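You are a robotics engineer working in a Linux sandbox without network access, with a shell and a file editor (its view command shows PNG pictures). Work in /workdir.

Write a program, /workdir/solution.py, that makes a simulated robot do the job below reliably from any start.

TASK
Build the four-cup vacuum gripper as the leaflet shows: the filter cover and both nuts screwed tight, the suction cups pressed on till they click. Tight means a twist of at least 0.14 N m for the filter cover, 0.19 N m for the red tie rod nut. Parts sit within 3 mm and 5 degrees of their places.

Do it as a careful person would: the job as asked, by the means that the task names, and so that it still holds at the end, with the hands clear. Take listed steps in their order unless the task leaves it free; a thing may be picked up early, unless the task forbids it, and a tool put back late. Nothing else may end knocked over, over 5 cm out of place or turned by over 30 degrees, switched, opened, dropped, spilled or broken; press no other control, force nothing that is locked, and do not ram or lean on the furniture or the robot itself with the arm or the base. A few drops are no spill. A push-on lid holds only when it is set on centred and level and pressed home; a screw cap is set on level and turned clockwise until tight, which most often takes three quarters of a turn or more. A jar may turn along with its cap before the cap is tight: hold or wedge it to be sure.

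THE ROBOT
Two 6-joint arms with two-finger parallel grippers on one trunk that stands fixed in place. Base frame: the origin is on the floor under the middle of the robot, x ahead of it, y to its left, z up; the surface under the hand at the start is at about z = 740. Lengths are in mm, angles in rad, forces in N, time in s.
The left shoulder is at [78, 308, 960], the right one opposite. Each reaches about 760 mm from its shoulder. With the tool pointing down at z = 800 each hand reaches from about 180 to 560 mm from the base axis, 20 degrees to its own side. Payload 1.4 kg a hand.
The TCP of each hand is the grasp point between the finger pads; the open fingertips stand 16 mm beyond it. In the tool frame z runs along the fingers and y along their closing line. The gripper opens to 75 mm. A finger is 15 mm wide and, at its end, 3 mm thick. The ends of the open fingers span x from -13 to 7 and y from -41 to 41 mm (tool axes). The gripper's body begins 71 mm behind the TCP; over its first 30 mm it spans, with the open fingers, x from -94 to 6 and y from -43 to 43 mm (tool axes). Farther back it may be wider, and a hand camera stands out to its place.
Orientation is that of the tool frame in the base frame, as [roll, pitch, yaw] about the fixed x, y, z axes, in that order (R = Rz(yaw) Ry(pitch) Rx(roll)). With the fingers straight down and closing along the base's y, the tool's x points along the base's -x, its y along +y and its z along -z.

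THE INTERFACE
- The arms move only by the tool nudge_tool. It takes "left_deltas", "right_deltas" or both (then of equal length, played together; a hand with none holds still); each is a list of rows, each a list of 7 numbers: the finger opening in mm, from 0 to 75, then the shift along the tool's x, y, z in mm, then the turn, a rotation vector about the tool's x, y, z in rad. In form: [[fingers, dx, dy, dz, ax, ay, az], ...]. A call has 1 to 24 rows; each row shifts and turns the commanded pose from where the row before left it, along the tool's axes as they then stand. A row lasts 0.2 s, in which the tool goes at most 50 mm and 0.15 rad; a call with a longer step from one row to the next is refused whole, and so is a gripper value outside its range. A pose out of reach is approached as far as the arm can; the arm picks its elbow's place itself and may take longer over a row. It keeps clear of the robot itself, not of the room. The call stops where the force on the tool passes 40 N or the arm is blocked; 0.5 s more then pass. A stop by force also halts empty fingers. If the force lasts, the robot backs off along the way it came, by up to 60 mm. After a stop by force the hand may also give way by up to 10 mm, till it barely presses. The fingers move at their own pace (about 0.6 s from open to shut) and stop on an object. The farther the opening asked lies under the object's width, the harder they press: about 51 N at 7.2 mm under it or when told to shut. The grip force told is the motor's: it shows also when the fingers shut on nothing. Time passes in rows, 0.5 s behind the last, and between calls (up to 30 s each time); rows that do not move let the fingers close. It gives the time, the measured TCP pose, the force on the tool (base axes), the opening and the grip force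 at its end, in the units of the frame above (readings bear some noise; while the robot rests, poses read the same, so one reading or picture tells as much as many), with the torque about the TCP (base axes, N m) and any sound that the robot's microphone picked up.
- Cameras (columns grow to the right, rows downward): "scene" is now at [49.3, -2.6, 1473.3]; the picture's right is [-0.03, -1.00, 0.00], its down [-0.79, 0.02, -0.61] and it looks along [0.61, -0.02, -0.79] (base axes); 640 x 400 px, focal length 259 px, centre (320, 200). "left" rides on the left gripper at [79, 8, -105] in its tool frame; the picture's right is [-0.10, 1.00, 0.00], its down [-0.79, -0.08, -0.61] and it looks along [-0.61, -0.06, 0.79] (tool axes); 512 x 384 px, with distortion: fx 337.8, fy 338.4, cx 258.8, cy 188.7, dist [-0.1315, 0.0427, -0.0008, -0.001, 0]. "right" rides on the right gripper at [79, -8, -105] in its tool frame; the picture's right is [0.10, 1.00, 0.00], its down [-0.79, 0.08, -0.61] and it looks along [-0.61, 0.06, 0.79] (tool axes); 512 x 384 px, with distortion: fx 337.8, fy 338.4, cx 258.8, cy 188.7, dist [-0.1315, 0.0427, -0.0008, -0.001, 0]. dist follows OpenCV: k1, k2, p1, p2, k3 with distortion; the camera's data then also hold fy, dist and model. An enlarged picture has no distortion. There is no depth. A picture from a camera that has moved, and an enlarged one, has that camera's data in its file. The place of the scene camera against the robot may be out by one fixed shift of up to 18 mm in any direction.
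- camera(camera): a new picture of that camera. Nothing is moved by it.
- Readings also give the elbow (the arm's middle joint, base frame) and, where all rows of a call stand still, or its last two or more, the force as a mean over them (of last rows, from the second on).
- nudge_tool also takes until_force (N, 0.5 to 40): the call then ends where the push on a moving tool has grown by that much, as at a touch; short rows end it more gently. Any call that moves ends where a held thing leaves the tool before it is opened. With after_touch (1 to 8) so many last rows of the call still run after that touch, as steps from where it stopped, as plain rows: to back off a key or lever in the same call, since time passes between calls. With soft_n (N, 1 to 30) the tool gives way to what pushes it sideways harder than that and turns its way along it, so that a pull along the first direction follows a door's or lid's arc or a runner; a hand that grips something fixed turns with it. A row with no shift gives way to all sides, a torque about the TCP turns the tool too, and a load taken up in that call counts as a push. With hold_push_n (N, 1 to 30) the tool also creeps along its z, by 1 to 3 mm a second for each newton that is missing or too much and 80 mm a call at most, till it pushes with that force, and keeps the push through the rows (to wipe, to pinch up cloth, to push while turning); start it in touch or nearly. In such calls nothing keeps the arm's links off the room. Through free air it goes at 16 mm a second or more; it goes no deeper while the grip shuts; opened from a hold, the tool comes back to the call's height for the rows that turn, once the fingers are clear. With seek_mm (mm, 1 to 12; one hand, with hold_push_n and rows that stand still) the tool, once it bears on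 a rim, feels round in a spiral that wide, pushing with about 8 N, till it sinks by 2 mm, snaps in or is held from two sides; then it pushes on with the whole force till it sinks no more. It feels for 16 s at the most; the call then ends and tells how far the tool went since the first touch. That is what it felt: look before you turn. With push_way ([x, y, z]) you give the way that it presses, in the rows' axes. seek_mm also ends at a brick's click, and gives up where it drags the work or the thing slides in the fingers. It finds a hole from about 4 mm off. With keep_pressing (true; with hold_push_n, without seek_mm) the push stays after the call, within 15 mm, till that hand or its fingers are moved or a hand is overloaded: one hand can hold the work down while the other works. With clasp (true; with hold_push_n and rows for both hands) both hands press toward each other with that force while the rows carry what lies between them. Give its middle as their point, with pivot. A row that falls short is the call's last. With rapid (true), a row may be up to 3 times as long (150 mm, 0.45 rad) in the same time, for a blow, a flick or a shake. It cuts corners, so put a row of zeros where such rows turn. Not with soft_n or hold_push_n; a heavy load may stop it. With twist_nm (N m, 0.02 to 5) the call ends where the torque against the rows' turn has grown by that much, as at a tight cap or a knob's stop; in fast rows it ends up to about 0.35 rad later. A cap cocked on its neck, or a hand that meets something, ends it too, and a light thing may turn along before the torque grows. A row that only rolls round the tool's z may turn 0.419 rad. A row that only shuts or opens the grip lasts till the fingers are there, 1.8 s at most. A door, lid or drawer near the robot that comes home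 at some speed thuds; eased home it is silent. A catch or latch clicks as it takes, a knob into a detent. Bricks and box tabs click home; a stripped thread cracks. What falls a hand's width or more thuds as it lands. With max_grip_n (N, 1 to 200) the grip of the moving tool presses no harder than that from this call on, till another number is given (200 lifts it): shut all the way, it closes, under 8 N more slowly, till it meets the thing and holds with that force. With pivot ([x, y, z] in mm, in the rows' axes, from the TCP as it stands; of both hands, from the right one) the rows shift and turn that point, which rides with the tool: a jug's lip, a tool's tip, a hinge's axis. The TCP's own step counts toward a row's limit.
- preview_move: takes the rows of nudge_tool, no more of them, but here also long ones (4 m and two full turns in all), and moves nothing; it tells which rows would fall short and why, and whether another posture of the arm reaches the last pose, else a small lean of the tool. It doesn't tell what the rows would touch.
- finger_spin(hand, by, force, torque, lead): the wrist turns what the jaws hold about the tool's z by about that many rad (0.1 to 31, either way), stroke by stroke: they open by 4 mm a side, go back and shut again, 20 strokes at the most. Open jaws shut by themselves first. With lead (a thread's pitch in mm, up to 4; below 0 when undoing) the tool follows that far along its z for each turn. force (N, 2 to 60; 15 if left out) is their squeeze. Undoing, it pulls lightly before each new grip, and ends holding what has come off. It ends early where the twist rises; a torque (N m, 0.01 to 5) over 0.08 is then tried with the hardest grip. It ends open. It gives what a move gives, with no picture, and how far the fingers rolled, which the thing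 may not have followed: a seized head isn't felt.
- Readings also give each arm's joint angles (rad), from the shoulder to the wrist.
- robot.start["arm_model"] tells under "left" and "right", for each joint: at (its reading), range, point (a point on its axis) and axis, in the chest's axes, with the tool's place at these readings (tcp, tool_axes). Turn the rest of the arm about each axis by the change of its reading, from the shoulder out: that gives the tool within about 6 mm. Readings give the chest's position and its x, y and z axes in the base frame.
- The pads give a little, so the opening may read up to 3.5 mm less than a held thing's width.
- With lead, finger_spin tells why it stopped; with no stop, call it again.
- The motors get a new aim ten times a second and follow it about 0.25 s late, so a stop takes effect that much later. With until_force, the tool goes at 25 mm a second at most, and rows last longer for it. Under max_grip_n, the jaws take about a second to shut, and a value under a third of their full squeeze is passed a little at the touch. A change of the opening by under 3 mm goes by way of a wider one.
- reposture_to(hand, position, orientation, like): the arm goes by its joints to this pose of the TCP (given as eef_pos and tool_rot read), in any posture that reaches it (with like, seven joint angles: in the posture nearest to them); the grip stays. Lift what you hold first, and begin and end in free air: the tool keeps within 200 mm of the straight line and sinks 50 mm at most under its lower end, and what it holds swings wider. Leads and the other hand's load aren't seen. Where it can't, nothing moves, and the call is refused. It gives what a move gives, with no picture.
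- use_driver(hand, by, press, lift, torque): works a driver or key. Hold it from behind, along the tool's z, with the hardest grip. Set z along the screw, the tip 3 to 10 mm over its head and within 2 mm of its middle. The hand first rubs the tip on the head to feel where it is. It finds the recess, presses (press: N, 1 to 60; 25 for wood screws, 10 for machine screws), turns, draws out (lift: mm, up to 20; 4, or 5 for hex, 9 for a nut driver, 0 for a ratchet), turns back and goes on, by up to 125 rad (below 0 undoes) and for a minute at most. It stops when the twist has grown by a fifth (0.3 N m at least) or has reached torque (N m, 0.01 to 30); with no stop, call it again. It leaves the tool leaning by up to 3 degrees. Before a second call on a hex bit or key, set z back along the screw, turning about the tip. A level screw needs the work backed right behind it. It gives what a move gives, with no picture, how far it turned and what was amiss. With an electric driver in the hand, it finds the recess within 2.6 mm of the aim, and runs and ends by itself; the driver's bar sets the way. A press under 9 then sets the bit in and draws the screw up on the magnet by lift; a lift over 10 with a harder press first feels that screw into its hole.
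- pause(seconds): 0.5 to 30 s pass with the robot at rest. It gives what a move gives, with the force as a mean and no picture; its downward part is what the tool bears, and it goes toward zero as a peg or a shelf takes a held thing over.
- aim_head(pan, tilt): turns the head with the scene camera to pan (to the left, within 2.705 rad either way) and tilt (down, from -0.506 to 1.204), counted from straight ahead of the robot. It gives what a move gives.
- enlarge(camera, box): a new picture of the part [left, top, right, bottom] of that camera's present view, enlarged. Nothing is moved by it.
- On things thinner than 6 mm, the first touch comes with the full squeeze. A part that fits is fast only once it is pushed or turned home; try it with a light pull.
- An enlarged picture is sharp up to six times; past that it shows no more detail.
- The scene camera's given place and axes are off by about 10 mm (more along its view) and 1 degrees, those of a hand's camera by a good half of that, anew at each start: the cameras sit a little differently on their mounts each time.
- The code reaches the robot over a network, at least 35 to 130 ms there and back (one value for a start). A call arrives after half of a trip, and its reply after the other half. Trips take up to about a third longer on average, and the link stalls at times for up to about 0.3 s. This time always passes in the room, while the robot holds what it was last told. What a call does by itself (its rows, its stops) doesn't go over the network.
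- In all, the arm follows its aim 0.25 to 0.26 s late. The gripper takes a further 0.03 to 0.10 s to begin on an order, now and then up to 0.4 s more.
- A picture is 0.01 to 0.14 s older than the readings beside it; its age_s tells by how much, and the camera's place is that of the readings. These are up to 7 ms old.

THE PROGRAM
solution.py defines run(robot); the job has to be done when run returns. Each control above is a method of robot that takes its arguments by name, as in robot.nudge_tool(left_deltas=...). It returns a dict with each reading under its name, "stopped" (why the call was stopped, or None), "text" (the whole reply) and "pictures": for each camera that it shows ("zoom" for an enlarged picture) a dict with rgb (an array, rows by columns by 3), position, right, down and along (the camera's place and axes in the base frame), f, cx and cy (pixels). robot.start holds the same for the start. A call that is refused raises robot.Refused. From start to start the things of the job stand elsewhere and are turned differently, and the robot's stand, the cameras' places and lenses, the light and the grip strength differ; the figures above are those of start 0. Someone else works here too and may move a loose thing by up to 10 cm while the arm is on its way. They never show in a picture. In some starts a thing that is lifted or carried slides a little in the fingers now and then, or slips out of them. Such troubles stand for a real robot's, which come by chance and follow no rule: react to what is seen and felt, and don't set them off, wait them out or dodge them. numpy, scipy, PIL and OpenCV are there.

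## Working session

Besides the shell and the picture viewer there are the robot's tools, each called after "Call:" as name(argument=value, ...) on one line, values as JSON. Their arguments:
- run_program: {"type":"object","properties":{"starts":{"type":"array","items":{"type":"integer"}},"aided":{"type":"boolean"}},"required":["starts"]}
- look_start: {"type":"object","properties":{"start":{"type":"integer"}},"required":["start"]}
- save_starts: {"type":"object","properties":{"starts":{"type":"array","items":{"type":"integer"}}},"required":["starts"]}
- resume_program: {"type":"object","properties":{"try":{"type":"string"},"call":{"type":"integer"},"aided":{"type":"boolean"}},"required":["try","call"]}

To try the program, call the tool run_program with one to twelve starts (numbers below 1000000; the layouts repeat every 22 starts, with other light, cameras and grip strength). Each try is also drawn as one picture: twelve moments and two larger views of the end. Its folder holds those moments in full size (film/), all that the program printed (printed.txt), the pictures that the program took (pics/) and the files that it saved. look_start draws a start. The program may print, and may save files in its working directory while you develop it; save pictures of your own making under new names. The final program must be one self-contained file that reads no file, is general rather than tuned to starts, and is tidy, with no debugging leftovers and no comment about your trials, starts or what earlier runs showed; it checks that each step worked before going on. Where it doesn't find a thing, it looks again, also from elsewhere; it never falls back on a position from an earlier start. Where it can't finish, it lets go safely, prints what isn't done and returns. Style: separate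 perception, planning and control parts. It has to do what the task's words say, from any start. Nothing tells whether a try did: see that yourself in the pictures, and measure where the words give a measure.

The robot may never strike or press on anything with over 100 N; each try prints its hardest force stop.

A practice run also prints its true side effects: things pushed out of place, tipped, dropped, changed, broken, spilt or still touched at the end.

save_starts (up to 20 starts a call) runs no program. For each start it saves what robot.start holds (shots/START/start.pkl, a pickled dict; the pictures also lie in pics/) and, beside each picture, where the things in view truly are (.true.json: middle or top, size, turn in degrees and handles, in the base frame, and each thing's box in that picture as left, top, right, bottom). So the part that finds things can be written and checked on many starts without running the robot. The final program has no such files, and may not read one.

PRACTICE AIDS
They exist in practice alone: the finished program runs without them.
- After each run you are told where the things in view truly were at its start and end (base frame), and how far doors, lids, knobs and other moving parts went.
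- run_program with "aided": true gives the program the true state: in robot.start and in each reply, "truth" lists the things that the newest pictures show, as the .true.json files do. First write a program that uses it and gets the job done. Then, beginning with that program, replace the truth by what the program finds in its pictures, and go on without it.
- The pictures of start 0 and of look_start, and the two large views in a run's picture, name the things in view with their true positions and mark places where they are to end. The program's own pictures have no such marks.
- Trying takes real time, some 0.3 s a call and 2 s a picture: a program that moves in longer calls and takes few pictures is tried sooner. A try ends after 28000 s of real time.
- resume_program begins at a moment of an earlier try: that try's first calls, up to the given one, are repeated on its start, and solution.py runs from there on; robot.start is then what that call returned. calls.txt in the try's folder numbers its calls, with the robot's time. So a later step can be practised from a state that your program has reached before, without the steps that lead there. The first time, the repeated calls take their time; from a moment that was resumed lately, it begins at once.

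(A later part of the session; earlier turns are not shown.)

```bash
cd /workdir && cat src/k_build.py; cat exp/hooks.py
```

```text
# ======================================================================================
# Control: the steps of the leaflet
# ======================================================================================

ATTEMPTS, MOST_TRIES, MOST_STROKES = 7, 9, 90
SEEN, HIGHEST_SEAT = 0.47, 3.5

# A picture that makes no sense can also end in an error of the numerical libraries.
MISHAPS = (Setback, ValueError, IndexError, cv2.error)

# Feeling round for a mouth tilts these parts in the fingers, so it comes after so many plain tries, or never.
PLAIN_TRIES = {CARRIER: 2, KEEPER: 4, SPRING: MOST_TRIES, PLUNGER: MOST_TRIES}


class Builder(Handler):
    """Puts the parts in their places one after the other."""

    def __init__(self, robot):
        super().__init__(robot)
        self.to_do = list(SLOTS)

    def build(self):
        self.persist(self.get_ready)
        checkpoint(self, 'ready')  #dev
        self.persist(self.set_up_flange)
        self.fill_slots()

    def fill_slots(self):
        while self.to_do:
            checkpoint(self, f'before {self.to_do[0].kind.name} {self.to_do[0].at[0]}')  #dev
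            self.persist(lambda: self.place(self.to_do[0]))
            if self.to_do[0].kind.torque:
                checkpoint(self, f'screw {self.to_do[0].kind.name}')  #dev
                self.persist(lambda: self.screw(self.to_do[0]))
            del self.to_do[0]
        checkpoint(self, 'end')  #dev

    def persist(self, step):
        """Does a step; after a setback it frees the hands, looks at the table and does it again in another way."""
        for self.setbacks in range(ATTEMPTS):
            try:
                if self.setbacks:
                    self.free_hands()
                    self.survey()
                return step()
            except MISHAPS as setback:
                if not isinstance(setback, Setback): say('TRACEBACK', __import__('traceback').format_exc())  #dev
                say('SETBACK', setback)  #dev
                print(f'Setback: {setback}.')
                self.world.failed_grips += self.grips_in_use
                self.grips_in_use = []
        raise Impasse

    def set_up_flange(self):
        """Stands the flange where the hands can screw on it, after clearing that place."""
        world, world.site = self.world, None
        _, site, in_the_way = min(building_sites(world, self.models), key=lambda site: site[0], default=(None,) * 3)
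        if site is None:
            raise Setback('there is no room to build in')
        say('SITE', site.pose.p, round(site.pose.yaw / RAD), [part.kind.name for part in in_the_way])  #dev
        world.site = site.pose
        for part in in_the_way:
            if part in world.loose:
                self.set_aside(part)
        flange = self.put_down(*self.fetch([world.assembly], lambda planner: planner.seating_goals(site)))
        if norm(flange.pose.p - site.pose.p) > 12:
            raise Setback('the flange does not stand where it should')

    def height_over_seat(self, arm, slot):
        """How far over its seat a part that has been let go is seen, or None if it is not there."""
        view = arm.look()
        frame = self.find_assembly(arm, view)
        height, support = sight_height(view, self.world, frame, slot)
        seated = Thing(slot.kind, frame * Pose(None, slot.at))  #dev
        shot(self, arm, view, [(seated.shape, seated.pose.shifted(height * UP))], [(self.world.assembly_without(slot).shape, frame)], 'verify')  #dev
        say('VERIFY', slot.kind.name, round(height, 1), round(support, 2), versus(seated))  #dev
        if slot.kind.torque and support > SEEN:
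            self.world.fill(slot, max(height, 0.0))
        return height if support > SEEN else None

    def place(self, slot):
        """Fetches a part and joins it to the assembly. Where it is not seen in its place, the fingers feel for it and take it back."""
        world, kind, clear = self.world, slot.kind, max(HOVER, slot.depth - 20)
        if self.setbacks == 3:
            self.restore_site()
        if not world.parts(kind):
            self.search(kind)
        arm, grip = self.fetch(world.parts(kind), lambda planner: planner.seating_goals(world.seat(slot), slot.depth))
        for attempt in range(3):
            try:
                over = self.insert(arm, slot, grip)
            except Setback:
                if arm.load or not self.has_dropped_in(arm, slot, grip, clear):
                    raise
                return
            left_at, load, width = arm.pose, arm.load, arm.width
            world.fill(slot, max(0.0, over) if kind.torque else 0.0)
            self.let_go(arm, grip.opening, clear)
            height = self.height_over_seat(arm, slot)
            sunk = bool(slot.spring) and height is not None and height < -slot.rim / 2
            if kind.torque or (slot.captive if height is None else height < HIGHEST_SEAT and not sunk):
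                return
            arm.descend(left_at.shifted(sunk * (3 - slot.rim - over) * UP), (20, 10, 0))
            arm.grip(0.0, max_grip_n=kind.squeeze)
            say('TAKE BACK', arm.width, width)  #dev
            felt = abs(arm.width - width) < 1.2
            if not felt or attempt and height is None:
                self.let_go(arm, grip.opening, clear)
                if felt or slot.captive:
                    return
                world.vacate(slot)
                raise Setback(f'the {kind.name} has not stayed in its place')
            world.vacate(slot)
            arm.load = load
            arm.move(arm.pose.shifted((slot.depth + (1 + sunk) * slot.rim + 30) * UP), 5, -kind.weight)
            if sunk:
                world.vacate(slot.spring)
                self.to_do.insert(0, slot.spring)
                raise Setback('a spring has come off')
        raise Setback(f'the {kind.name} does not stay in its place')

    def has_dropped_in(self, arm, slot, grip, clear):
        """Whether a part that has slipped out of the fingers over its place has fallen into it."""
        self.let_go(arm, grip.opening, max(0.0, grip.pose.p[2] + clear - arm.pose.p[2]))
        height = None if slot.kind is CUP else self.height_over_seat(arm, slot)
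        if height is not None and abs(height) < HIGHEST_SEAT:
            self.world.fill(slot)
        return slot in self.world.filled

    def insert(self, arm, slot, grip):
        """Slides the load into its place, starts it on its thread or presses it on; gives how far it is from its seat.
        After a miss the hand draws well back, looks again and tries where the mouth is now likeliest."""
        kind, misses = slot.kind, []
        join = self.start_thread if kind.torque else self.press_on if kind is CUP else self.slide_in
        self.hover(arm, slot, grip)
        for attempt in range(MOST_TRIES):
            seated = self.line_up(arm, slot, grip)
            aim = seated.shifted(next_offset(misses))
            arm.descend(aim.shifted(slot.depth * UP), [slot.rim + 5] * bool(slot.rim) + [9, 5.5, 2.5])
            say('before', aim.p - seated.p, tw(seated.shifted(slot.depth * UP), arm.pose))  #dev
            misses.append(arm.pose.p - seated.p)
            joined = join(arm, slot, grip, aim, attempt >= PLAIN_TRIES.get(kind, 0))
            early = arm.pose.p[2] - seated.p[2] - slot.depth
            self.check_hold(arm)
            arm.relax()
            if joined:
                return arm.pose.p[2] - seated.p[2]
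            if kind is SPRING:
                shift = self.lower_load(arm, np.clip(0.8 * (early + 0.25), -2.5, 2.5))
                misses = [miss + shift for miss in misses]
            above = seated.shifted((slot.depth + slot.rim + 14) * UP)
            arm.move(arm.pose.shifted((above.p[2] + 16 - arm.pose.p[2]) * UP), 5, -kind.weight)
            if kind.round:
                arm.move(above)
            else:
                self.hover(arm, slot, grip)
        raise Setback(f'the {kind.name} does not go into its place')

    def lower_load(self, arm, amount):
        """Takes a load that has touched early to be so much lower, and thus farther along the camera's line of sight; gives that shift."""
        sight = unit(arm.held.middle - arm.model.camera(arm.q).p)
        shift = amount * sight / max(-sight[2], 0.5)
        arm.load = arm.load.at(arm.pose.inv() * arm.held.pose.shifted(shift))
        return shift

    def hover(self, arm, slot, grip):
        """Brings the load over its place; a bar stays aside, where it does not hide the assembly."""
        height = slot.depth + slot.rim
        if slot.kind.round:
            self.go(arm, arm.joints(grip.pose.shifted((height + 30) * UP)))
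            arm.move(seating_pose(arm.load, slot, self.find_assembly(arm), grip.pose).shifted((height + 14) * UP))
        else:
            asides = [grip.pose.shifted(grip.pose.R @ (50, side, 0) * (1, 1, 0) + (height + 45) * UP) for side in (-55, 55)]
            self.go(arm, max((arm.model.joints(pose) for pose in asides), key=joint_slack))

    def line_up(self, arm, slot, grip):
        """Looks at the assembly and the load, and gives the tool pose that seats it."""
        frame = self.find_assembly(arm)
        recognised = self.inspect(arm)
        seated = seating_pose(arm.load, slot, frame, grip.pose)
        if not recognised or angle_between(seated.axis, grip.pose.axis) > 15 * RAD:
            raise Setback(f'the {slot.kind.name} does not lie in the fingers as it should')
        if not slot.kind.round:
            arm.move(seated.shifted((slot.depth + 25) * UP), 10)
        return seated

    def slide_in(self, arm, slot, grip, seated, may_seek):
        """Lowers the load into the mouth of its place and slides it down."""
        def left_to_go():
            return arm.pose.p[2] - seated.p[2]

        arm.move(seated.shifted((slot.depth - (8.5 if slot.kind is SPRING else 7)) * UP), 2)
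        say('  tap', tw(seated.shifted(slot.depth * UP), arm.pose), arm.read('wrist_force'))  #dev
        if may_seek and left_to_go() > slot.depth - 4.3:
            arm.seek(3.0)
            say('  seek', tw(seated.shifted(slot.depth * UP), arm.pose), arm.read('wrist_force'), first_line(self))  #dev
        if left_to_go() > slot.depth - 4.3:
            return False
        if not slot.kind.round:
            arm.move(Pose(seated.R, (*arm.pose.p[:2], seated.p[2] + slot.depth - 14)), 2)
            say('  stage', tw(seated.shifted(slot.depth * UP), arm.pose), arm.read('wrist_force'))  #dev
            if left_to_go() > slot.depth - 9:
                return False
        rise = self.planner().rise(arm.hand, seated, grip.opening)
        rise = min(rise, slot.kind.free_fall) if rise > 2 else 0.0
        arm.move(Pose(seated.R, (*arm.pose.p[:2], seated.p[2] + rise)), 6, 0.0 if rise else 1.5)
        if left_to_go() > rise + 2.5:
            arm.press(7.0)
        say('  SHORT', slot.kind.name, round(rise, 1), tw(seated, arm.pose), arm.read('wrist_force'))  #dev
        return left_to_go() < max(rise + HIGHEST_SEAT, slot.kind.free_fall + 2)

    def turning_grips(self, arm, slot):
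        world = self.world
        planner = Planner(world, self.models, world.things(world.assembly) + [world.assembly_without(slot)])
        return planner.turning_ranges(world.seat(slot))[arm.hand]

    def start_thread(self, arm, slot, grip, seated, may_seek):
        """Sets the load on its thread, gives it a first turn and tries with a light pull whether it has taken."""
        arm.move(seated.shifted((slot.depth - 8) * UP), 2)
        say('  tap', tw(seated, arm.pose), arm.read('wrist_force'))  #dev
        if may_seek and arm.pose.p[2] - seated.p[2] > slot.depth - 0.7:
            arm.seek(2.5)
            say('  seek', tw(seated, arm.pose), arm.read('wrist_force'), first_line(self))  #dev
        arm.move(Pose(seated.R, arm.pose.p), push=0.0)
        span = self.planner().free_turn(grip)
        arm.roll(arm.pose.turned_about(rot_z(-span), arm.held.pose.p), 0.08, 4.0)
        say('  turned', round(span / RAD), tw(seated, arm.pose), arm.read('wrist_force'), arm.twist, first_line(self))  #dev
        arm.relax()
        low = arm.pose
        arm.move(low.shifted(7 * UP))
        lifted = arm.pose.p[2] - low.p[2]
        say('  pull', tw(low, arm.pose), arm.read('wrist_force'))  #dev
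        arm.move(low, onward=True)
        return lifted < 2.5

    def press_on(self, arm, slot, grip, seated, may_seek):
        """Sets a cup on its stud and, if that has entered it, presses till it clicks; not on if the hand is pushed aslant."""
        snaps = self.rig.snaps
        arm.move(seated.shifted((slot.depth - 8) * UP), 2)
        say('  tap', tw(seated, arm.pose), arm.read('wrist_force'), first_line(self))  #dev
        if self.rig.snaps == snaps and arm.pose.p[2] - seated.p[2] < slot.depth - 1.2:
            arm.seek(2.5)
            say('  seek', tw(seated, arm.pose), arm.read('wrist_force'), first_line(self))  #dev
            for push in (8, 12, 16):
                if self.rig.snaps == snaps and angle_between(arm.pose.axis, seated.axis) < 2 * RAD and norm(arm.pose.p - seated.p) < 7:
                    arm.press(push)
                    say('  press', push, tw(seated, arm.pose), arm.read('wrist_force'), arm.width, first_line(self))  #dev
        return self.rig.snaps > snaps

    def regrip(self, arm, slot, squeeze):
        """Grips a part on its thread at the start of a stroke; gives its axis point and the angle of the stroke."""
        for _ in range(2):
            run = self.turning_grips(arm, slot)
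            if len(run) < 3:
                raise Setback(f'the hand has no room to turn the {slot.kind.name}')
            if norm(arm.pose.twist_to(run[0].pose)[:3]) > 25:
                self.go(arm, arm.joints(run[0].pose.shifted(HOVER * UP)))
                self.find_assembly(arm)
        arm.roll(run[0].pose, 0.13, 0.0)
        seat = self.world.seat(slot).pose.p
        self.height_over_seat(arm, slot)
        shift = (self.world.seat(slot).pose.p - seat) * (1, 1, 0)
        if norm(arm.pose.p - run[0].pose.p - shift) > 1.5:
            arm.move(run[0].pose.shifted(shift))
        arm.grip(0.0, max_grip_n=squeeze)
        if abs(arm.width - slot.kind.grip[1]) > 4:
            self.let_go(arm, slot.kind.grip[1] + 11)
            raise Setback(f'the fingers missed the {slot.kind.name}')
        return arm.pose(PAD), (len(run) - 1) * DIRECTIONS[1]

    def screw(self, slot):
        """Turns a part down its thread with the hand that has the longer stroke, and tightens it once it resists."""
        arm = max(self.arms.values(), key=lambda arm: len(self.turning_grips(arm, slot)) - 1.5 * arm.parked)
        resists, push, doubts, arm.opening = False, 9.0, 0, slot.kind.grip[1] + 11
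        for _ in range(MOST_STROKES):
            axis, span = self.regrip(arm, slot, 45.0 if resists else 15.0)
            start, tight = arm.pose, False
            if resists:
                twist = self.tighten(arm, slot, [start.turned_about(rot_z(-angle), axis) for angle in np.arange(0.07, span, 0.07)], push)
                resists, tight = twist > 0.12, twist > 1.35 * slot.kind.torque
                push = min(push + 4 * resists, 21.0)
            else:
                resists = arm.roll(start.turned_about(rot_z(-span), axis), 0.1, 2.5, twist_nm=0.1) or arm.twist > 0.12
                say('stroke', round(span / RAD), tw(start, arm.pose), arm.twist, first_line(self))  #dev
            arm.relax()
            arm.grip(slot.kind.grip[1] + 11)
            if tight:
                self.let_go(arm, arm.opening)
                height, doubts = self.height_over_seat(arm, slot), doubts + 1
                if doubts > 2 or height is not None and height < HIGHEST_SEAT - 0.5:
                    self.world.fill(slot)
                    return
        self.let_go(arm, arm.opening)
        raise Setback(f'the {slot.kind.name} does not get tight')

    def tighten(self, arm, slot, poses, push):
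        """Turns in small steps, pressing down so that the flange stays put; gives the twist that was reached."""
        arm.press(push)
        twists = []
        for pose in poses:
            arm.play([arm.joints(pose)] * 2, onward=True)
            twists.append(arm.twist)
            if np.mean(twists[-3:]) > slot.kind.torque + 0.11 or np.sum(np.greater(twists, 0.16)) > 5:
                break
        say('TIGHTEN', push, np.array(twists), tw(poses[len(twists) - 1], arm.pose), first_line(self))  #dev
        return np.mean(twists[-3:])

    def finish(self):
        """Leaves both hands empty and clear, and tells what is not done."""
        def clear_away():
            self.free_hands()
            for arm in self.arms.values():
                self.park(arm)

        try:
            self.persist(clear_away)
        except Impasse:
            print('The hands could not be parked.')
        left = [slot.kind.name for slot in self.to_do]
        print('Not done: ' + ', '.join(left) + '.' if left else 'The vacuum gripper is built.')


def seating_pose(load, slot, frame, near):
    """The tool pose, turned no more than need be from a given one, that has a load in its place."""
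    held = near * load.pose
    if slot.kind.round:
        R = turn_onto(held.axis, frame.axis) @ held.R
    else:
        R = max((frame.R, frame.R @ rot_z(math.pi)), key=lambda R: R[:, 0] @ held.R[:, 0])
    return Pose(R, frame(slot.at)) * load.pose.inv()


def next_offset(misses, reach=1.2):
    """The level offset from an estimated place that is best tried next, when those before did not come within reach of it."""
    grid = np.array([(x, y, 0) for x in np.linspace(-5, 5, 41) for y in np.linspace(-5, 5, 41)])
    belief = (1 + (grid ** 2).sum(1) / 6) ** -3
    for miss in misses:
        belief *= 0.3 + 0.7 * ramp(np.linalg.norm((grid - miss)[:, :2], axis=1), reach - 0.4, reach + 0.4)
    return grid[np.argmax((cdist(grid, grid) < reach) @ belief)]


def run(robot):
    builder = Builder(robot)
    try:
        builder.build()
    except Impasse:
        print('This step has failed too often.')
    builder.finish()


# ---------------- development hooks ----------------
import pickle, time, base64, zlib
np.set_printoptions(precision=2, suppress=True, linewidth=200)
_LOG = open('log.txt', 'a')
CALLS = [0]
NOW = [0.0]
TRUTH = []
def say(*a):
    print(f'[{CALLS[0]} {NOW[0]:.0f}s]', *a, file=_LOG, flush=True)
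_call = Rig.call
LIMIT = [3600]
def _logged(self, name, **k):
    if NOW[0] > LIMIT[0]:
        LIMIT[0] += 150; say('TIME LIMIT'); raise Impasse
    try:
        r = _call(self, name, **k)
    except Setback as e:
        CALLS[0] += 1; say('REFUSED', name, e); raise
    CALLS[0] += 1; NOW[0] = r.get('time_s', NOW[0])
    for t in r.get('truth', []) if name in ('enlarge', 'camera') else []: TRUTH.append((CALLS[0], t))
    if name not in ('enlarge', 'camera'):
        opts = {a: b for a, b in k.items() if 'deltas' not in a}
        h = 'left' if 'left_deltas' in k or k.get('hand') == 'left' else 'right'
        lines = [l for l in r['text'].split('\n') if l and 'joints allow' not in l and not l.startswith(('left_', 'right_', 'time_s', 'chest', 'head pan'))]
        if h + '_eef_pos' in r:
            print(f'[{CALLS[0]} {NOW[0]:.1f}]', name[:5], h[0], len(k.get(h + '_deltas', [])), opts or '', 'p', r[h + '_eef_pos'], 'F', r.get(h + '_mean force', r[h + '_wrist_force']), 'T', r[h + '_ft_torque'],
                  'w', r[h + '_grip_width'], r[h + '_finger_force'], lines or '', file=open('moves.txt', 'a'))
    return r
Rig.call = _logged
KINDS = {k.name: k for k in BOARDS + [LEAFLET, FLANGE, CARRIER, KEEPER] + list(ROUND_KINDS)}
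def _p(p): return (p.R, p.p)
def _t(t): return t and (t.kind.name, _p(t.pose))
def _T(t): return t and Thing(KINDS[t[0]], Pose(*t[1]))
def state_of(job):
    w = job.world
    return dict(calls=CALLS[0], site=w.site and _p(w.site), close=[t in w.seen_close for t in w.loose], table=(_p(w.table.frame), w.table.half), scene=_p(w.scene_pose), things=[_t(t) for t in w.boards + [w.leaflet, w.assembly] + w.loose], filled=[SLOTS.index(s) for s in w.filled], over=list(w.filled.values()),
                arms={h: dict(values=a.model.values, sightings=[(q, _p(s), W) for q, s, W in a.model.sightings], seat=(_p(a.model.seat_seen), a.model.seat_weight),
                              push=a.push, hold=a.hold and (_t(a.hold.thing), a.hold.hand, (a.hold.channel[1], 0, 0, 0.0, a.hold.place), _p(a.hold.pose), a.hold.opening, a.hold.cost), balance=a.balance, opening=a.opening, load=_t(a.load), lens={k: v for k, v in a.lens.items() if k != 'rgb'}) for h, a in job.arms.items()})
def restore_world(w, d):
    w.table = Table.__new__(Table); w.table.frame, w.table.half = Pose(*d['table'][0]), d['table'][1]; w.scene_pose = Pose(*d['scene'])
    T = [_T(t) for t in d['things']]; w.boards, w.leaflet, w.assembly, w.loose = T[:2], T[2], T[3], T[4:]
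    w.site = d.get('site') and Pose(*d['site']); w.seen_close = [t for t, c in zip(w.loose, d.get('close', [])) if c]
    for k, h in zip(d['filled'], d.get('over', [0.0] * 20)): w.fill(SLOTS[k], h)
    return w
def restore_model(m, a):
    m.adopt(a['values']); m.sightings = [(q, Pose(*s), W) for q, s, W in a['sightings']]; m.seat_seen, m.seat_weight = Pose(*a['seat'][0]), a['seat'][1]
    return m
def resumed(cls, robot, blob):
    d = pickle.loads(zlib.decompress(base64.b64decode(blob)))
    if 'left_eef_pos' not in robot.start:
        robot.start = robot.pause(seconds=0.5); d['calls'] += 1
    robot.start = dict(robot.start, pictures={h: d['arms'][h]['lens'] for h in SIDE})
    job = cls(robot); restore_world(job.world, d); CALLS[0] = d['calls']; job.to_do = SLOTS[len(job.world.filled):]
    for h, a in d['arms'].items():
        arm = job.arms[h]; restore_model(arm.model, a); arm.balance, arm.opening, arm.load = a['balance'], a['opening'], _T(a['load']); arm.push = a.get('push', 0.0); h = a.get('hold'); arm.hold = h and Grip(_T(h[0]), h[1], Hold(*h[2]), Pose(*h[3]), h[4], h[5], 0.0)
    return job
def checkpoint(job, label):
    pickle.dump(state_of(job), open(f'state_{CALLS[0]:04d}.pkl', 'wb')); say('CHECKPOINT', label)
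def shot(job, arm, view, bodies, others, label):
    im = (255 * np.clip(view.rgb / np.percentile(view.rgb, 99.5), 0, 1) ** .8).astype(np.uint8); im = cv2.resize(im, None, fx=2, fy=2, interpolation=cv2.INTER_CUBIC)
    if bodies:
        for p in (Outline(view, bodies, others, 3).pixels + .5) * 2 - .5: im[int(round(p[1])), int(round(p[0]))] = (255, 0, 255)
    cv2.imwrite(f'v{CALLS[0]:04d}_{label}.jpg', im[..., ::-1], [1, 88])
    pickle.dump(dict(state=state_of(job), hand=arm.hand, q=arm.q, width=arm.width, picture=view.picture, pose=_p(view.pose)), open(f'v{CALLS[0]:04d}_{label}.pkl', 'wb'))
def tw(a, b):
    t = a.twist_to(b); return f'{t[:3].round(2)} {(t[3:] / RAD).round(1)}'
def truth(*names):
    return [(t['name'][-7:], t['centre'], t['yaw'], t['tilt'], t['foot_top_z']) for c, t in TRUTH if c == CALLS[0] and any(n in t['name'] for n in names)]
def desc(g): return f"{g.hand[0]}{g.channel[1] or ''} dir{round(azimuth(-g.pose.R[:,0])/RAD)} lean{round(slant_of(g.pose.R.T@UP)/RAD)} sl{round(g.slant/RAD)} op{g.opening:.0f}"
def first_line(job): return job.rig.reading['text'].split('time_s')[0].strip().replace('\n', ' | ')[:230]
def versus(thing):
    key = {'carrier bar': 'carrier', 'keeper bar': 'keeper', 'filter element': 'element'}.get(thing.kind.name, thing.kind.name.split()[-1])
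    m = thing.pose(thing.kind.shape.middle)
    c = [t for k, t in TRUTH if k == CALLS[0] and key in t['name'] and (key != 'cup' or 'suction' in t['name'])]
    if not c: return ''
    t = min(c, key=lambda t: norm(vec(*t['centre']) - m))
    return f"TRUE{(vec(*t['centre']) - m).round(1)} tilt{t['tilt']} yaw{t['yaw']}"
def overview(job, view):
    im = (255 * np.clip(view.rgb / np.percentile(view.rgb, 99.5), 0, 1) ** .8).astype(np.uint8)
    for p in Outline(view, job.world.bodies(), (), 3).pixels: im[int(round(p[1])), int(round(p[0]))] = (255, 0, 255)
    cv2.imwrite(f'v{CALLS[0]:04d}_scan.jpg', im[..., ::-1], [1, 88])
    pic = dict(view.picture, rgb=view.picture['rgb'].astype(np.float16))
    pickle.dump(dict(state=state_of(job), picture=pic), open(f'v{CALLS[0]:04d}_scan.pkl', 'wb'))
    w = job.world; say('SURVEY missing', [(k.name, w.missing(k)) for k in ROUND_KINDS + (CARRIER, KEEPER) if w.missing(k)], versus(w.assembly))
```

```bash
cd /workdir && cat src/i_control.py src/g_world.py
```

```text
# ======================================================================================
# Control: the robot's calls
# ======================================================================================

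ROW_SHIFT, ROW_TURN, MOST_ROWS = 45.0, 0.14, 24
HAND_PICTURE, SCENE_PICTURE = vec(512, 384), vec(640, 400)


def picture_pose(picture):
    axes = np.c_[picture['right'], picture['down'], picture['along']]
    return Pose(Rotation.from_matrix(axes).as_matrix(), picture['position'])


class Rig:
    """The robot and its newest readings. If it stands askew at the table, its head shows at the start which way that is."""

    def __init__(self, robot):
        self.robot, self.reading, self.snaps = robot, robot.start, 0
        pan = float(robot.start['head pan, tilt'][0])
        self.facing = pan if abs(pan) > 0.35 else 0.0

    def call(self, name, **arguments):
        try:
            reply = getattr(self.robot, name)(**arguments)
        except self.robot.Refused as refusal:
            raise Setback(f'the robot refused {name}: {refusal}')
        if 'left_eef_pos' in reply:
            self.reading = reply
        self.snaps += any('heard' in line and ('snap' in line or 'click' in line) for line in reply['text'].splitlines())
        return reply

    def enlarge(self, camera, box):
        return self.call('enlarge', camera=camera, box=[float(edge) for edge in box])['pictures']['zoom']

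    def face_table(self):
        """Turns the head to the table; gives the pose of its camera, and overlapping boxes that cover the table in its picture."""
        self.call('aim_head', pan=self.facing, tilt=1.0)
        whole = self.call('camera', camera='scene')['pictures']['scene']
        view = View(whole, picture_pose(whole))
        corners = view.project([rot_z(self.facing) @ (x, y, TABLE_Z + 10) for x in (185, 880) for y in (-780, 780)])
        low, high = np.maximum(corners.min(0), 0), np.minimum(corners.max(0), SCENE_PICTURE)
        tile = SCENE_PICTURE / 4
        counts = np.ceil((high - low - (20, 15)) / (tile - (20, 15))).astype(int)
        starts = [np.linspace(low[k], high[k] - tile[k], counts[k]).round() for k in range(2)]
        return view.pose, [(u, v, u + tile[0], v + tile[1]) for v in starts[1] for u in starts[0]]

    def scan(self, boxes):
        return stitch([self.enlarge('scene', box) for box in boxes])


class Arm:
    """Moves one hand by its true pose, and looks through its camera.

    The joints are soft. `push` is the downward force that the hand is meant to put on what it touches, or
    minus the weight that it carries; the command leads the joints by as much as they give way under it.
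    A move counts from where the arm is; one that goes `onward` counts from where the last one was aimed,
    so that whatever a touch has kept the arm from doing is taken back."""

    def __init__(self, rig, hand):
        self.rig, self.hand, self.model = rig, hand, ArmModel(hand)
        self.lens = rig.reading['pictures'][hand]
        self.opening, self.balance, self.load, self.hold = 75.0, np.ones(3), None, None
        self.push, self.aim, self.stirred = 0.0, self.q, False
        self.parking = self.raised(rig.facing + SIDE[hand] * 0.55)

    def read(self, name):
        return self.rig.reading[f'{self.hand}_{name}']

    @property
    def read_pose(self):
        return Pose(Rotation.from_euler('xyz', self.read('tool_rot')).as_matrix(), self.read('eef_pos'))

    @property
    def q(self):
        pose = self.read_pose
        q = joints_for(self.hand, pose.R, pose.p)
        return np.delete(self.read('joint angles'), 2) if np.isnan(q).any() else q

    @property
    def pose(self):
        return self.model.tool(self.q)

    @property
    def width(self):
        return float(self.read('grip_width'))

    @property
    def twist(self):
        """The torque against a clockwise turn."""
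        return float(self.read('ft_torque')[2])

    @property
    def held(self):
        """The load at its place in the base frame."""
        return self.load.at(self.pose * self.load.pose)

    @property
    def parked(self):
        return np.abs(self.q - self.parking).max() < 0.1

    def joints(self, pose):
        q = self.model.joints(pose)
        if np.isnan(q).any():
            raise Setback('a pose is out of reach')
        return q

    def raised(self, swing, reach=290, height=190, lean=0.55):
        """The readings at which the hand is high over the table, in some direction from the shoulder."""
        return self.joints(Pose(tool_axes(swing, lean), shoulder(self.hand) + reach * heading(swing) + height * UP))

    def send(self, rows, **options):
        """Plays rows till they end or the robot stops; gives the reason for the stop, or None."""
        for first in range(0, len(rows), MOST_ROWS):
            reply = self.rig.call('nudge_tool', **{self.hand + '_deltas': rows[first:first + MOST_ROWS]}, **options)
            if reply['stopped']:
                self.push, self.aim = min(self.push, 0.0), self.q
                return reply['stopped']
        return None

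    def grip(self, opening, **options):
        self.opening = opening
        self.send([[float(opening)] + [0.0] * 6], **options)

    def play(self, path, push=None, onward=False, **options):
        """Goes through joint readings, one a row, and on the first rows changes over to a new push."""
        change = 0.0 if push is None else push - self.push
        pushes = self.push + change * np.minimum(1, np.arange(len(path) + 1) / min(len(path), 1 + abs(change) // 3))
        poses = [tool_pose(self.hand, q + giving(self.hand, q, -force * UP))
                 for q, force in zip([self.aim if onward else self.q] + list(path), pushes)]
        steps = [a.inv() * b for a, b in zip(poses, poses[1:])]
        self.push, self.aim, self.stirred = pushes[-1], path[-1], True
        return self.send([[float(value) for value in (self.opening, *step.p, *rotvec(step.R))] for step in steps], **options)

    def travel(self, corners, pace=1.0):
        """Goes through joint readings in straight lines of the joints."""
        path, last = [], self.q
        for corner in corners:
            for count in itertools.count(1):
                leg = list(np.linspace(last, corner, count + 1))
                poses = [tool_pose(self.hand, q) for q in leg]
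                steps = np.array([a.twist_to(b) for a, b in zip(poses, poses[1:])])
                if np.all(np.linalg.norm(steps.reshape(-1, 2, 3), axis=2) <= pace * vec(ROW_SHIFT, ROW_TURN)):
                    break
            path, last = path + leg[1:], corner
        return self.play(path)

    def move(self, goal, step=6.0, push=None, onward=False):
        """Goes to a pose in a straight line, by about so many mm a row, starting and ending gently."""
        start = self.model.tool(self.aim) if onward else self.pose
        twist, change = start.twist_to(goal), 0.0 if push is None else abs(push - self.push)
        count = math.ceil(max(norm(twist[:3]) / step, norm(twist[3:]) / (step * 0.005), change / 3, 3))
        shares = 0.5 - 0.5 * np.cos(np.r_[1:count + 1, count] * math.pi / count)
        return self.play([self.joints(start.nudged(twist * share)) for share in shares], push, onward)

    def descend(self, goal, heights):
        """Comes down toward a pose by stages; each one corrects what the friction of the joints has left."""
        for stage in [goal.shifted(height * UP) for height in heights]:
            self.move(stage)
            for _ in range(2):
                if norm(self.pose.p - stage.p) > 4.0:
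                    say('again', tw(self.pose, stage))  #dev
                    self.move(self.pose.nudged(0.6 * self.pose.twist_to(stage)), 1.5)
            if norm(self.pose.p - stage.p) > 6.0:
                self.move(self.pose.shifted(25 * UP))
                raise Setback('the hand does not get where it should')

    def press(self, push):
        self.move(self.model.tool(self.aim), push=push, onward=True)

    def seek(self, radius, push=5.0):
        """Lets the robot feel round for the mouth that the load rests beside, and push it in."""
        way = [float(value) for value in self.pose.R.T @ -UP]
        self.send([[float(self.opening)] + [0.0] * 6] * 2, hold_push_n=push, seek_mm=radius, push_way=way)
        force = self.read('wrist_force')[2]
        self.push, self.aim = force if force > 3 else 0.0, self.q

    def roll(self, goal, step, push=None, onward=False, **options):
        """Goes to a pose by turning evenly about the vertical, by about so many rad a row."""
        start = self.model.tool(self.aim) if onward else self.pose
        twist = start.twist_to(goal)
        count = max(2, math.ceil(norm(twist[3:]) / step), math.ceil(norm(twist[:3]) / 4))
        return self.play([self.joints(start.nudged(twist * k / count)) for k in range(1, count + 1)], push, onward, **options)

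    def relax(self):
        """Stops pressing on what the hand touches."""
        self.move(self.pose, push=0.0, onward=True)

    def box_around(self, points, least):
        """The part of the camera's plain picture, at least so many pixels wide, that shows some points."""
        local = self.model.camera(self.q).inv()(points)
        flat = local[:, :2] / np.maximum(local[:, 2:], 20)
        square = np.minimum((flat ** 2).sum(1, keepdims=True), 1.2)
        k1, k2 = self.lens['dist'][:2]
        pixels = flat * (1 + k1 * square + k2 * square ** 2) * self.lens['f'] + (self.lens['cx'], self.lens['cy'])
        size = HAND_PICTURE * np.clip((np.ptp(pixels, axis=0) / HAND_PICTURE).max(), least / HAND_PICTURE[0], 1)
        low = np.clip((pixels.min(0) + pixels.max(0) - size) / 2, 0, HAND_PICTURE - size)
        return (*low, *(low + size))

    def settle(self):
        """Waits till the arm, which trails its command, has come to rest."""
        for _ in range(4 * self.stirred):
            before = self.read_pose
            self.rig.call('pause', seconds=0.5)
            if norm(self.read_pose.p - before.p) < 0.25:
                break
        self.stirred = False

    def look(self, points=None, least=128):
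        """A view through the hand's camera, enlarged to the given points if there are any."""
        self.settle()
        box = (0, 0, *HAND_PICTURE) if points is None else self.box_around(points, least)
        screens = [(hand_shape(self.width, 0.7), self.model.mount.inv())]
        return View(self.rig.enlarge(self.hand, box), self.model.camera(self.q), self.balance, screens)


# ======================================================================================
# Perception: the state of the table
# ======================================================================================

ROUND_KINDS = (FILTER, COVER, SPACER, SPRING, PLUNGER, NUT, CUP)
CLEAR_WORTH = 550
WIDE_REACHES = (32, 24, 16, 12, 8, 6, 4, 3, 2, 2)
TABLE_POINTS = np.array([(x, y, TABLE_Z) for x in range(280, 700, 15) for y in range(-600, 700, 15)], float)


class Setback(Exception):
    """A step did not work out; it may be tried again."""


class Impasse(Exception):
    """A step has been tried often enough."""


class World:
    """What is known of the table: its top, the leaflet, the boards, the assembly and the loose parts."""

    def __init__(self, facing):
        self.ahead, self.table, self.leaflet, self.scene_pose = Pose(rot_z(facing)), None, None, None
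        self.boards, self.loose, self.seen_close, self.filled, self.site = [], [], [], {}, None
        self.assembly, self.carried, self.failed_grips, self.doubted = Thing(FLANGE, Pose(None, TABLE_Z * UP)), False, [], []

    def things(self, *without):
        standing = self.boards + [self.leaflet] + [self.assembly] * (not self.carried) + self.loose
        return [thing for thing in standing if thing not in without]

    def bodies(self, *without):
        return bodies_of(self.things(*without))

    def wanted(self, kind):
        return sum(slot.kind is kind and slot not in self.filled for slot in SLOTS)

    def fill(self, slot, height=0.0):
        """Enters a part as being in its place, so far over its seat."""
        self.filled[slot] = height
        self.assembly = self.assembly_without()

    def vacate(self, slot):
        self.filled.pop(slot, None)
        self.assembly = self.assembly_without()

    def assembly_without(self, *slots):
        shape = Shape().join(FLANGE.shape, (0, 0, 0))
        for slot, over in self.filled.items():
            if slot not in slots:
                shape.join(slot.kind.shape, slot.at + over * UP)
        return Thing(FLANGE, self.assembly.pose, shape)

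    def seat(self, slot):
        return Thing(slot.kind, self.assembly.pose * Pose(None, slot.at))

    def forget(self, thing):
        self.loose = [other for other in self.loose if other is not thing]

    def doubt(self, thing):
        """Forgets a part that may never have been there; only a clear sighting brings it back."""
        self.forget(thing)
        self.doubted.append(thing)

    def remove(self, thing):
        self.forget(thing)
        self.carried = thing is self.assembly

    def add(self, thing):
        if thing.kind is FLANGE:
            self.assembly, self.carried = thing.at(Pose(rot_z(thing.pose.yaw), (*thing.pose.p[:2], TABLE_Z))), False
            return self.assembly
        self.loose.append(thing)
        self.seen_close.append(thing)
        return thing

    def replace(self, old, new):
        self.remove(old)
        return self.add(new)

    def read(self, picture, pose):
        """Finds everything anew in a picture of the whole table. What a hand has seen from close by is kept,
        and so is what was known before and may only be hidden now."""
        view = View(picture, self.scene_pose or pose)
        view = View(picture, view.pose, table_balance(view, self.ahead(TABLE_POINTS)), [(trunk_shape(), pose.inv())])
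        table = self.table or Table(view, self.ahead)
        evidence = Evidence(view, 4, [], table)
        leaflet = self.leaflet or best_match(evidence, Thing(LEAFLET, Pose()), [
            table.frame * Pose(rot_z(yaw * RAD), (450, 0, 0)) for yaw in range(-20, 21, 5)], 120)
        boards = [find_large(evidence, Thing(kind, Pose(None, TABLE_Z * UP)), table.frame.yaw + np.arange(-48, 49, 6) * RAD, 1)
                  for kind in BOARDS]
        if leaflet:
            evidence.paint(leaflet.body)
        assembly = find_large(evidence, self.assembly, self.assembly.pose.yaw + np.arange(-90, 90, 6) * RAD)
        if None in boards + [assembly, leaflet]:
            raise Setback('the flange, a board or the leaflet is not in view')
        large = boards + [assembly]
        if self.scene_pose is None:
            start = view.pose
            _, view.pose, large = max((level_camera(view, large, k) for k in range(4)), key=lambda t: t[0])
            _, view.pose, large = level_camera(view, [refined(view, thing) for thing in large])
            foot = view.on_level(View(picture, start).project(leaflet.pose.p), TABLE_Z)
            self.leaflet = refined(view, leaflet.at(Pose(leaflet.pose.R, foot)))
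            self.scene_pose, self.table = view.pose, Table(view, self.ahead)
        *self.boards, self.assembly = [refined(view, thing) for thing in large]
        former, self.carried = self.loose, False
        self.loose = [thing for thing in former if thing in self.seen_close]
        evidence = Evidence(view, 4, self.bodies(), self.table)
        for kind in (CARRIER, KEEPER):
            bar = self.missing(kind) and find_large(evidence, Thing(kind, Pose(None, (TABLE_Z + 6) * UP)), np.arange(0, 180, 6) * RAD)
            if bar:
                self.loose.append(sight_bar(evidence, bar, self.bodies(), self.boards, 0.5).thing)
                evidence.paint(self.loose[-1].body)
        self.add_round_parts(view, 0.5)
        for thing in former:
            if self.missing(thing.kind) and all(norm(thing.middle - other.middle) > 15 for other in self.loose):
                self.loose.append(thing)
        self.view = view  #dev

    def parts(self, kind):
        return [thing for thing in self.loose if thing.kind is kind]

    def missing(self, kind):
        return self.wanted(kind) - len(self.parts(kind))

    def add_round_parts(self, view, height_error):
        """Enters the likeliest of the parts in a view that are still missing."""
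        kinds = [kind for kind in ROUND_KINDS if self.missing(kind)]
        evidence = Evidence(view, 2, self.bodies(), self.table)
        for sighting in find_round_parts(evidence, kinds, self.bodies(), self.boards, height_error):
            thing = sighting.thing
            doubted = any(other.kind is thing.kind and norm(other.middle - thing.middle) < 25 for other in self.doubted)
            if self.missing(thing.kind) and self.table.holds(thing.middle, -5) and sighting.worth > CLEAR_WORTH * doubted:
                self.loose.append(thing)


def sight_part(view, thing, world):
    """The sighting of a thing in a close view of the place where it should be; a round one may lie otherwise than was thought."""
    others = world.bodies(thing)
    evidence = Evidence(view, 2 ** max(1, round(math.log2(view.scale(thing.middle) / 0.9))), others)
    guess = thing.at(evidence.match(*thing.body, 15)[2])
    if thing.kind in (CARRIER, KEEPER):
        return sight_bar(evidence, guess, others, world.boards, 1.5)

    def best_of(guesses):
        return max((Sighting(guess, evidence, others, 1.0, (16, 8, 6, 4, 3, 2, 2)) for guess in guesses), key=lambda s: s.worth)

    sight = unit(guess.middle - view.pose.p)
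    if sight[2] > -GRAZING:
        return best_of([guess.at(guess.pose.shifted(along * sight * (1, 1, 0))) for along in (0, -4, 4)] + [thing])
    if not thing.kind.round:
        return best_of([guess, thing])
    expected = best_of(grounded(view, guess, world.boards) + grounded(view, thing, world.boards))
    other = explain_blob(evidence, evidence.view.project(guess.middle), [thing.kind], others, world.boards, 1.0)
    rival = best_of([other.thing]) if other else expected
    return rival if rival.worth > 1.35 * max(expected.worth, 0) + 40 else expected


def sight_assembly(view, assembly, others):
    """The fit of the assembly to a view; whatever is amiss with the model of the arm becomes part of its pose."""
    near = fit_edges([view], [assembly.body], others, (12, 8, 6, 4, 3, 2, 2), pose_prior((3, 3, 0.8), (0.004, 0.004, 0.02)))
    far = fit_edges([view], [assembly.body], others, (32, 32, 24, 16, 12, 8, 6, 4, 3, 2, 2), pose_prior((8, 8, 0.8), (0.004, 0.004, 0.1)))
    return far if far.support > near.support + 0.03 else near


def sight_load(view, held, tool, others):
    """The pose of a part that is pinched between the fingers, and the share of its edges that agree. Rings are easily taken
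    for one another, so it is sought from several guesses, and from ever wilder ones while it is not seen clearly.
    A spring shows too little of its height and tilt."""
    shift, turn = ((0.8, 0.3, 0.1), vec(0.002, 0.003, 0.002)) if held.kind is SPRING else ((0.8, 0.4, 0.8), vec(0.03, 0.04, 0.01))
    pad, prior = tool(PAD), pose_prior(shift, turn, tool.R)

    def fitted(pose, reaches, prior):
        fit = fit_edges([view], [(held.shape, pose)], others, reaches, prior, pad)
        return fit.motion * pose, fit.support

    def guess(depth=0.0, cant=0.0, tilt=0.0):
        return held.pose.turned_about(rot(tool.R @ (cant, tilt, 0) * RAD), pad).shifted(depth * unit(pad - view.pose.p))

    def better(known, rival):
        return rival if rival[1] > known[1] + 0.05 + 0.1 * (angle_between(rival[0].axis, held.pose.axis) > 6 * RAD) else known

    tries = [fitted(held.pose.shifted(x * tool.R[:, 0]), (8, 6, 4, 3), pose_prior(shift, turn / 4, tool.R))
             for x in (0, -1.2, 1.2, -2.4, 2.4, -3.6, 3.6)]
    pose = max(tries, key=lambda t: t[1] - 0.005 * norm(t[0].p - held.pose.p))[0]
    best = better(fitted(pose, (4, 3, 2, 2), prior), fitted(held.pose, WIDE_REACHES, 0.2 * prior))
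    if best[1] < held.kind.clearness + 0.08 and held.kind is not SPRING:
        guesses = [guess(depth, cant) for depth in range(-12, 13, 6) for cant in (-7, 0, 7)] + [guess(cant=cant) for cant in (-14, 14)]
        guesses += [guess(depth, 0, tilt) for depth in (-6, 6) for tilt in (-12, 12)] + [guess(tilt=tilt) for tilt in range(-28, 29, 8)]
        guesses += [held.pose.shifted(-slip * UP) for slip in (4, 8, 12)]
        pose = max((fitted(pose, WIDE_REACHES[:-2], 0.05 * prior) for pose in guesses), key=lambda t: t[1])[0]
        best = better(best, fitted(pose, (8, 6, 4, 3, 2, 2), 0.2 * prior))
    return best


def sight_height(view, world, frame, slot):
    """How far over its seat a part is seen in the assembly, and the share of its edges that agree with that."""
    seat, prior, tries = frame * Pose(None, slot.at), pose_prior((0.4, 0.4, 1.5), (0.01, 0.01, 0.01)), []
    cases = [(world.assembly_without(slot), np.arange(0, min(slot.depth, 20) + 3, 2.5))]
    if slot.spring:
        cases.append((world.assembly_without(slot, slot.spring), [-slot.rim]))
    for rest, heights in cases:
        for pose in [seat.shifted(height * UP) for height in heights]:
            fit = fit_edges([view], [(slot.kind.shape, pose)], [(rest.shape, frame)], (6, 4, 3, 2), prior)
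            tries.append(((fit.motion * pose).p[2] - seat.p[2], fit.support))
    return max(tries, key=lambda t: t[1])
```

```bash
cd /workdir && cat tmp/zone2.py; echo ------; cat tmp/mock.py; echo ------; cat exp/e50.py; ls tmp | head -80
```

```text
import sys; sys.path.insert(0,'/workdir')
from tmp.zone import *
rng=np.random.default_rng(0)
for k,n,kind in [(19,15,NUT),(5,19,CUP),(7,7,SPRING),(2,11,PLUNGER),(4,2,SPACER),(21,13,PLUNGER),(0,17,CUP),(3,8,SPRING)][int(sys.argv[1])::2]:
    r,b=setup(k); w=b.world; _,site,way=min(building_sites(w,b.models),key=lambda s:s[0]); w.site=site.pose; w.assembly=site
    for s in SLOTS[:n]: w.fill(s)
    rest=[]
    for kd in ROUND_KINDS+(CARRIER,KEEPER): rest+=[t for t in w.parts(kd) if t not in way][:max(0,w.wanted(kd)-(kd is kind))]
    res=[]; t0=time.time()
    for loc,t in drops(w,kind,60,rng):
        if gap_to_assembly(outline_of(t),w.assembly.pose)>10: continue
        w.loose=rest+[t]; s=b.planner().retreat(t)
        res.append(f'{loc[0]:.0f},{loc[1]:.0f}:'+('NONE' if s is None else f'{norm(s[0].p-w.site.p):.0f}{s[1][0]}{round(slant_of(s[2].R.T@UP)/RAD)}'))
        if len(res)>=12: break
    print(k,kind.name,round((time.time()-t0)/len(res),1),' '.join(res),flush=True)
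------
import dev, sys, time, traceback
from dev import *
from tmp.scan import load_world
G=dev.__dict__; LOG=[]
def desc(g): return f"{g.hand[0]}{g.channel[1] or ''} d{round(azimuth(-g.pose.R[:,0])/RAD)} l{round(slant_of(g.pose.R.T@UP)/RAD)} s{round(g.slant/RAD)} o{g.opening:.0f}"
G.update(say=lambda *a: LOG.append(' '.join(map(str,a))) if a[0] in ('PLAN','SETBACK','HINDRANCE','SITE','BAD') else None, shot=lambda *a:None, checkpoint=lambda *a:None, tw=lambda *a:'', versus=lambda *a:'', first_line=lambda *a:'', desc=desc, overview=lambda *a:None)
say=G['say']
class Fake:
    class Refused(Exception): pass
    def __init__(s,pan):
        s.t=0; s.n=0; s.pose={h:tool_pose(h,vec(0.1,0.3,1.5,1.3,1.57,0.1)) for h in SIDE}; s.start=s.reply(); s.start['head pan, tilt']=[pan,1]; s.start['pictures']={h:None for h in SIDE}
    def reply(s):
        r=dict(stopped=None,text='')
        for h,p in s.pose.items():
            r.update({h+'_eef_pos':p.p,h+'_tool_rot':Rotation.from_matrix(p.R).as_euler('xyz'),h+'_wrist_force':[0,0,0],h+'_ft_torque':[0,0,0],h+'_joint angles':[0]*7})
        return r
    def nudge_tool(s,**k):
        h='left' if 'left_deltas' in k else 'right'; rows=k[h+'_deltas']; s.t+=.6+.2*len(rows); s.n+=1; worst=9
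        for r in rows:
            if norm(r[1:4])>50 or norm(r[4:])>.15 or not 0<=r[0]<=75: raise s.Refused(str(np.round(r,2)))
            s.pose[h]=s.pose[h]*Pose(rot(r[4:]),r[1:4]); worst=min(worst,joint_slack(joints_for(h,s.pose[h].R,s.pose[h].p)))
        if worst<-0.05: say('BAD','slack',round(worst,2),traceback.extract_stack()[-5].name,traceback.extract_stack()[-6].name)
        return s.reply()
G['giving']=lambda *a: np.zeros(6)
Arm.width=property(lambda a: a.opening if a.opening>0 else a.fake)
Arm.twist=property(lambda a: 0.4)
class Mock(Builder):
    def survey(s):
        for arm in s.arms.values(): s.park(arm)
        s.world.carried=False
    def get_ready(s): s.survey()
    def search(s,kind):
        say('BAD','search',kind.name); s.world.loose.append(Thing(kind,Pose(None,(685,-268,740))))
    def sight(s,arm,thing): s.rig.robot.n+=7; return s.world.replace(thing,thing.at(thing.pose))
    def take(s,thing,grip): s.arms[grip.hand].fake=grip.place[1]; return super().take(thing,grip)
    def inspect(s,arm): s.rig.robot.n+=7; return True
    def press_on(s,*a): super().press_on(*a); return True
    def find_assembly(s,arm,view=None): s.rig.robot.n+=7; return s.world.assembly.pose
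    def height_over_seat(s,arm,slot):
        s.rig.robot.n+=7
        if slot.kind.torque: s.world.fill(slot,slot.depth-1)
        return 0.0
    def start_thread(s,*a): super().start_thread(*a); return True
    def regrip(s,arm,slot,squeeze): arm.fake=slot.kind.grip[1]; return super().regrip(arm,slot,squeeze)
import json
def setup(k):
    r=Fake(0.82*(k==21)); b=Mock(r); b.world=w=load_world(k)
    T=json.load(open(glob.glob(f'/workdir/shots/{k}/pics/*scene*true.json')[0]))['things']
    A=[];B=[]
    for t in w.loose:
        if t.kind.round:
            c=min((vec(*x['centre']) for x in T),key=lambda c:norm(c-t.middle))
            if norm(c-t.middle)<32: A.append(c[:2]);B.append(t.middle[:2])
    M=cv2.estimateAffinePartial2D(np.array(A),np.array(B),ransacReprojThreshold=4)[0]; ang=math.atan2(M[1,0],M[0,0])
    for h,a in b.arms.items():
        v=ArmModel.USUAL.copy(); s=shoulder(h); c=vec(500,s[1]); v[6:8]=M[:,:2]@c+M[:,2]-(rot_z(ang)[:2,:2]@(c-s[:2])+s[:2]); v[11]=ang; a.model.adopt(v); a.model.sightings=[0]*any(reach_of(h,t.pose.p)<BOARD_REACH for t in w.boards)
    return r,b
def mock(k,verbose=False):
    LOG.clear(); t0=time.time(); r,b=setup(k); G['print']=lambda *a:None
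    try: b.build()
    except Impasse: pass
    except Exception: LOG.append('BAD '+traceback.format_exc()[-700:])
    b.finish()
    short=[l for l in LOG if not l.startswith('PLAN')]; plans=[l for l in LOG if l.startswith('PLAN')]
    print(k,'left',len(b.to_do),'sim',round(r.t),'cpu',round(time.time()-t0),'legs',len(plans),'maxcost',max(float(l.split()[-2]) for l in plans) if plans else None,'|',' | '.join(LOG if verbose else dict.fromkeys(short)).replace('| PLAN','\n   PLAN'),flush=True)
    return b
if __name__=='__main__':
    for k in sys.argv[1:]:
        if k!='-v': mock(int(k),'-v' in sys.argv)
------

def run(robot):
    b = Builder(robot)
    for k in range(2):
        b.survey()
        for t in b.world.boards + [b.world.assembly]: print(t.kind.name, t.middle.round(1), round(t.pose.yaw / RAD, 2))
__pycache__
a.png
a.py
arm1.py
b.png
cal2.py
cal_007_start3.pkl
cal_007_start5.pkl
cal_007_start7.pkl
det.py
dims.py
ed.py
final_try.py
fing.py
fing2.py
greys.py
inhand.py
kin0.py
kin1.py
lg.sh
ls.py
m1.py
m2.py
m3.py
mock.py
mv.sh
o1.txt
o2.txt
o3.txt
o5.txt
o7.txt
p3.py
p4.py
p5.py
plan1.py
plan2.py
reg.py
s0.png
s1.png
scan.py
scan0.jpg
scan1.jpg
scan10.jpg
scan11.jpg
scan12.jpg
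scan13.jpg
scan14.jpg
scan15.jpg
scan16.jpg
scan17.jpg
scan18.jpg
scan19.jpg
scan2.jpg
scan3.jpg
scan4.jpg
scan5.jpg
scan6.jpg
scan7.jpg
scan8.jpg
scan9.jpg
spr.py
src_022
src_025
src_026
src_031
src_032
src_035
src_036
why.py
world0.pkl
world1.pkl
world10.pkl
world11.pkl
world12.pkl
world13.pkl
world14.pkl
world15.pkl
world16.pkl
world17.pkl
world18.pkl
```

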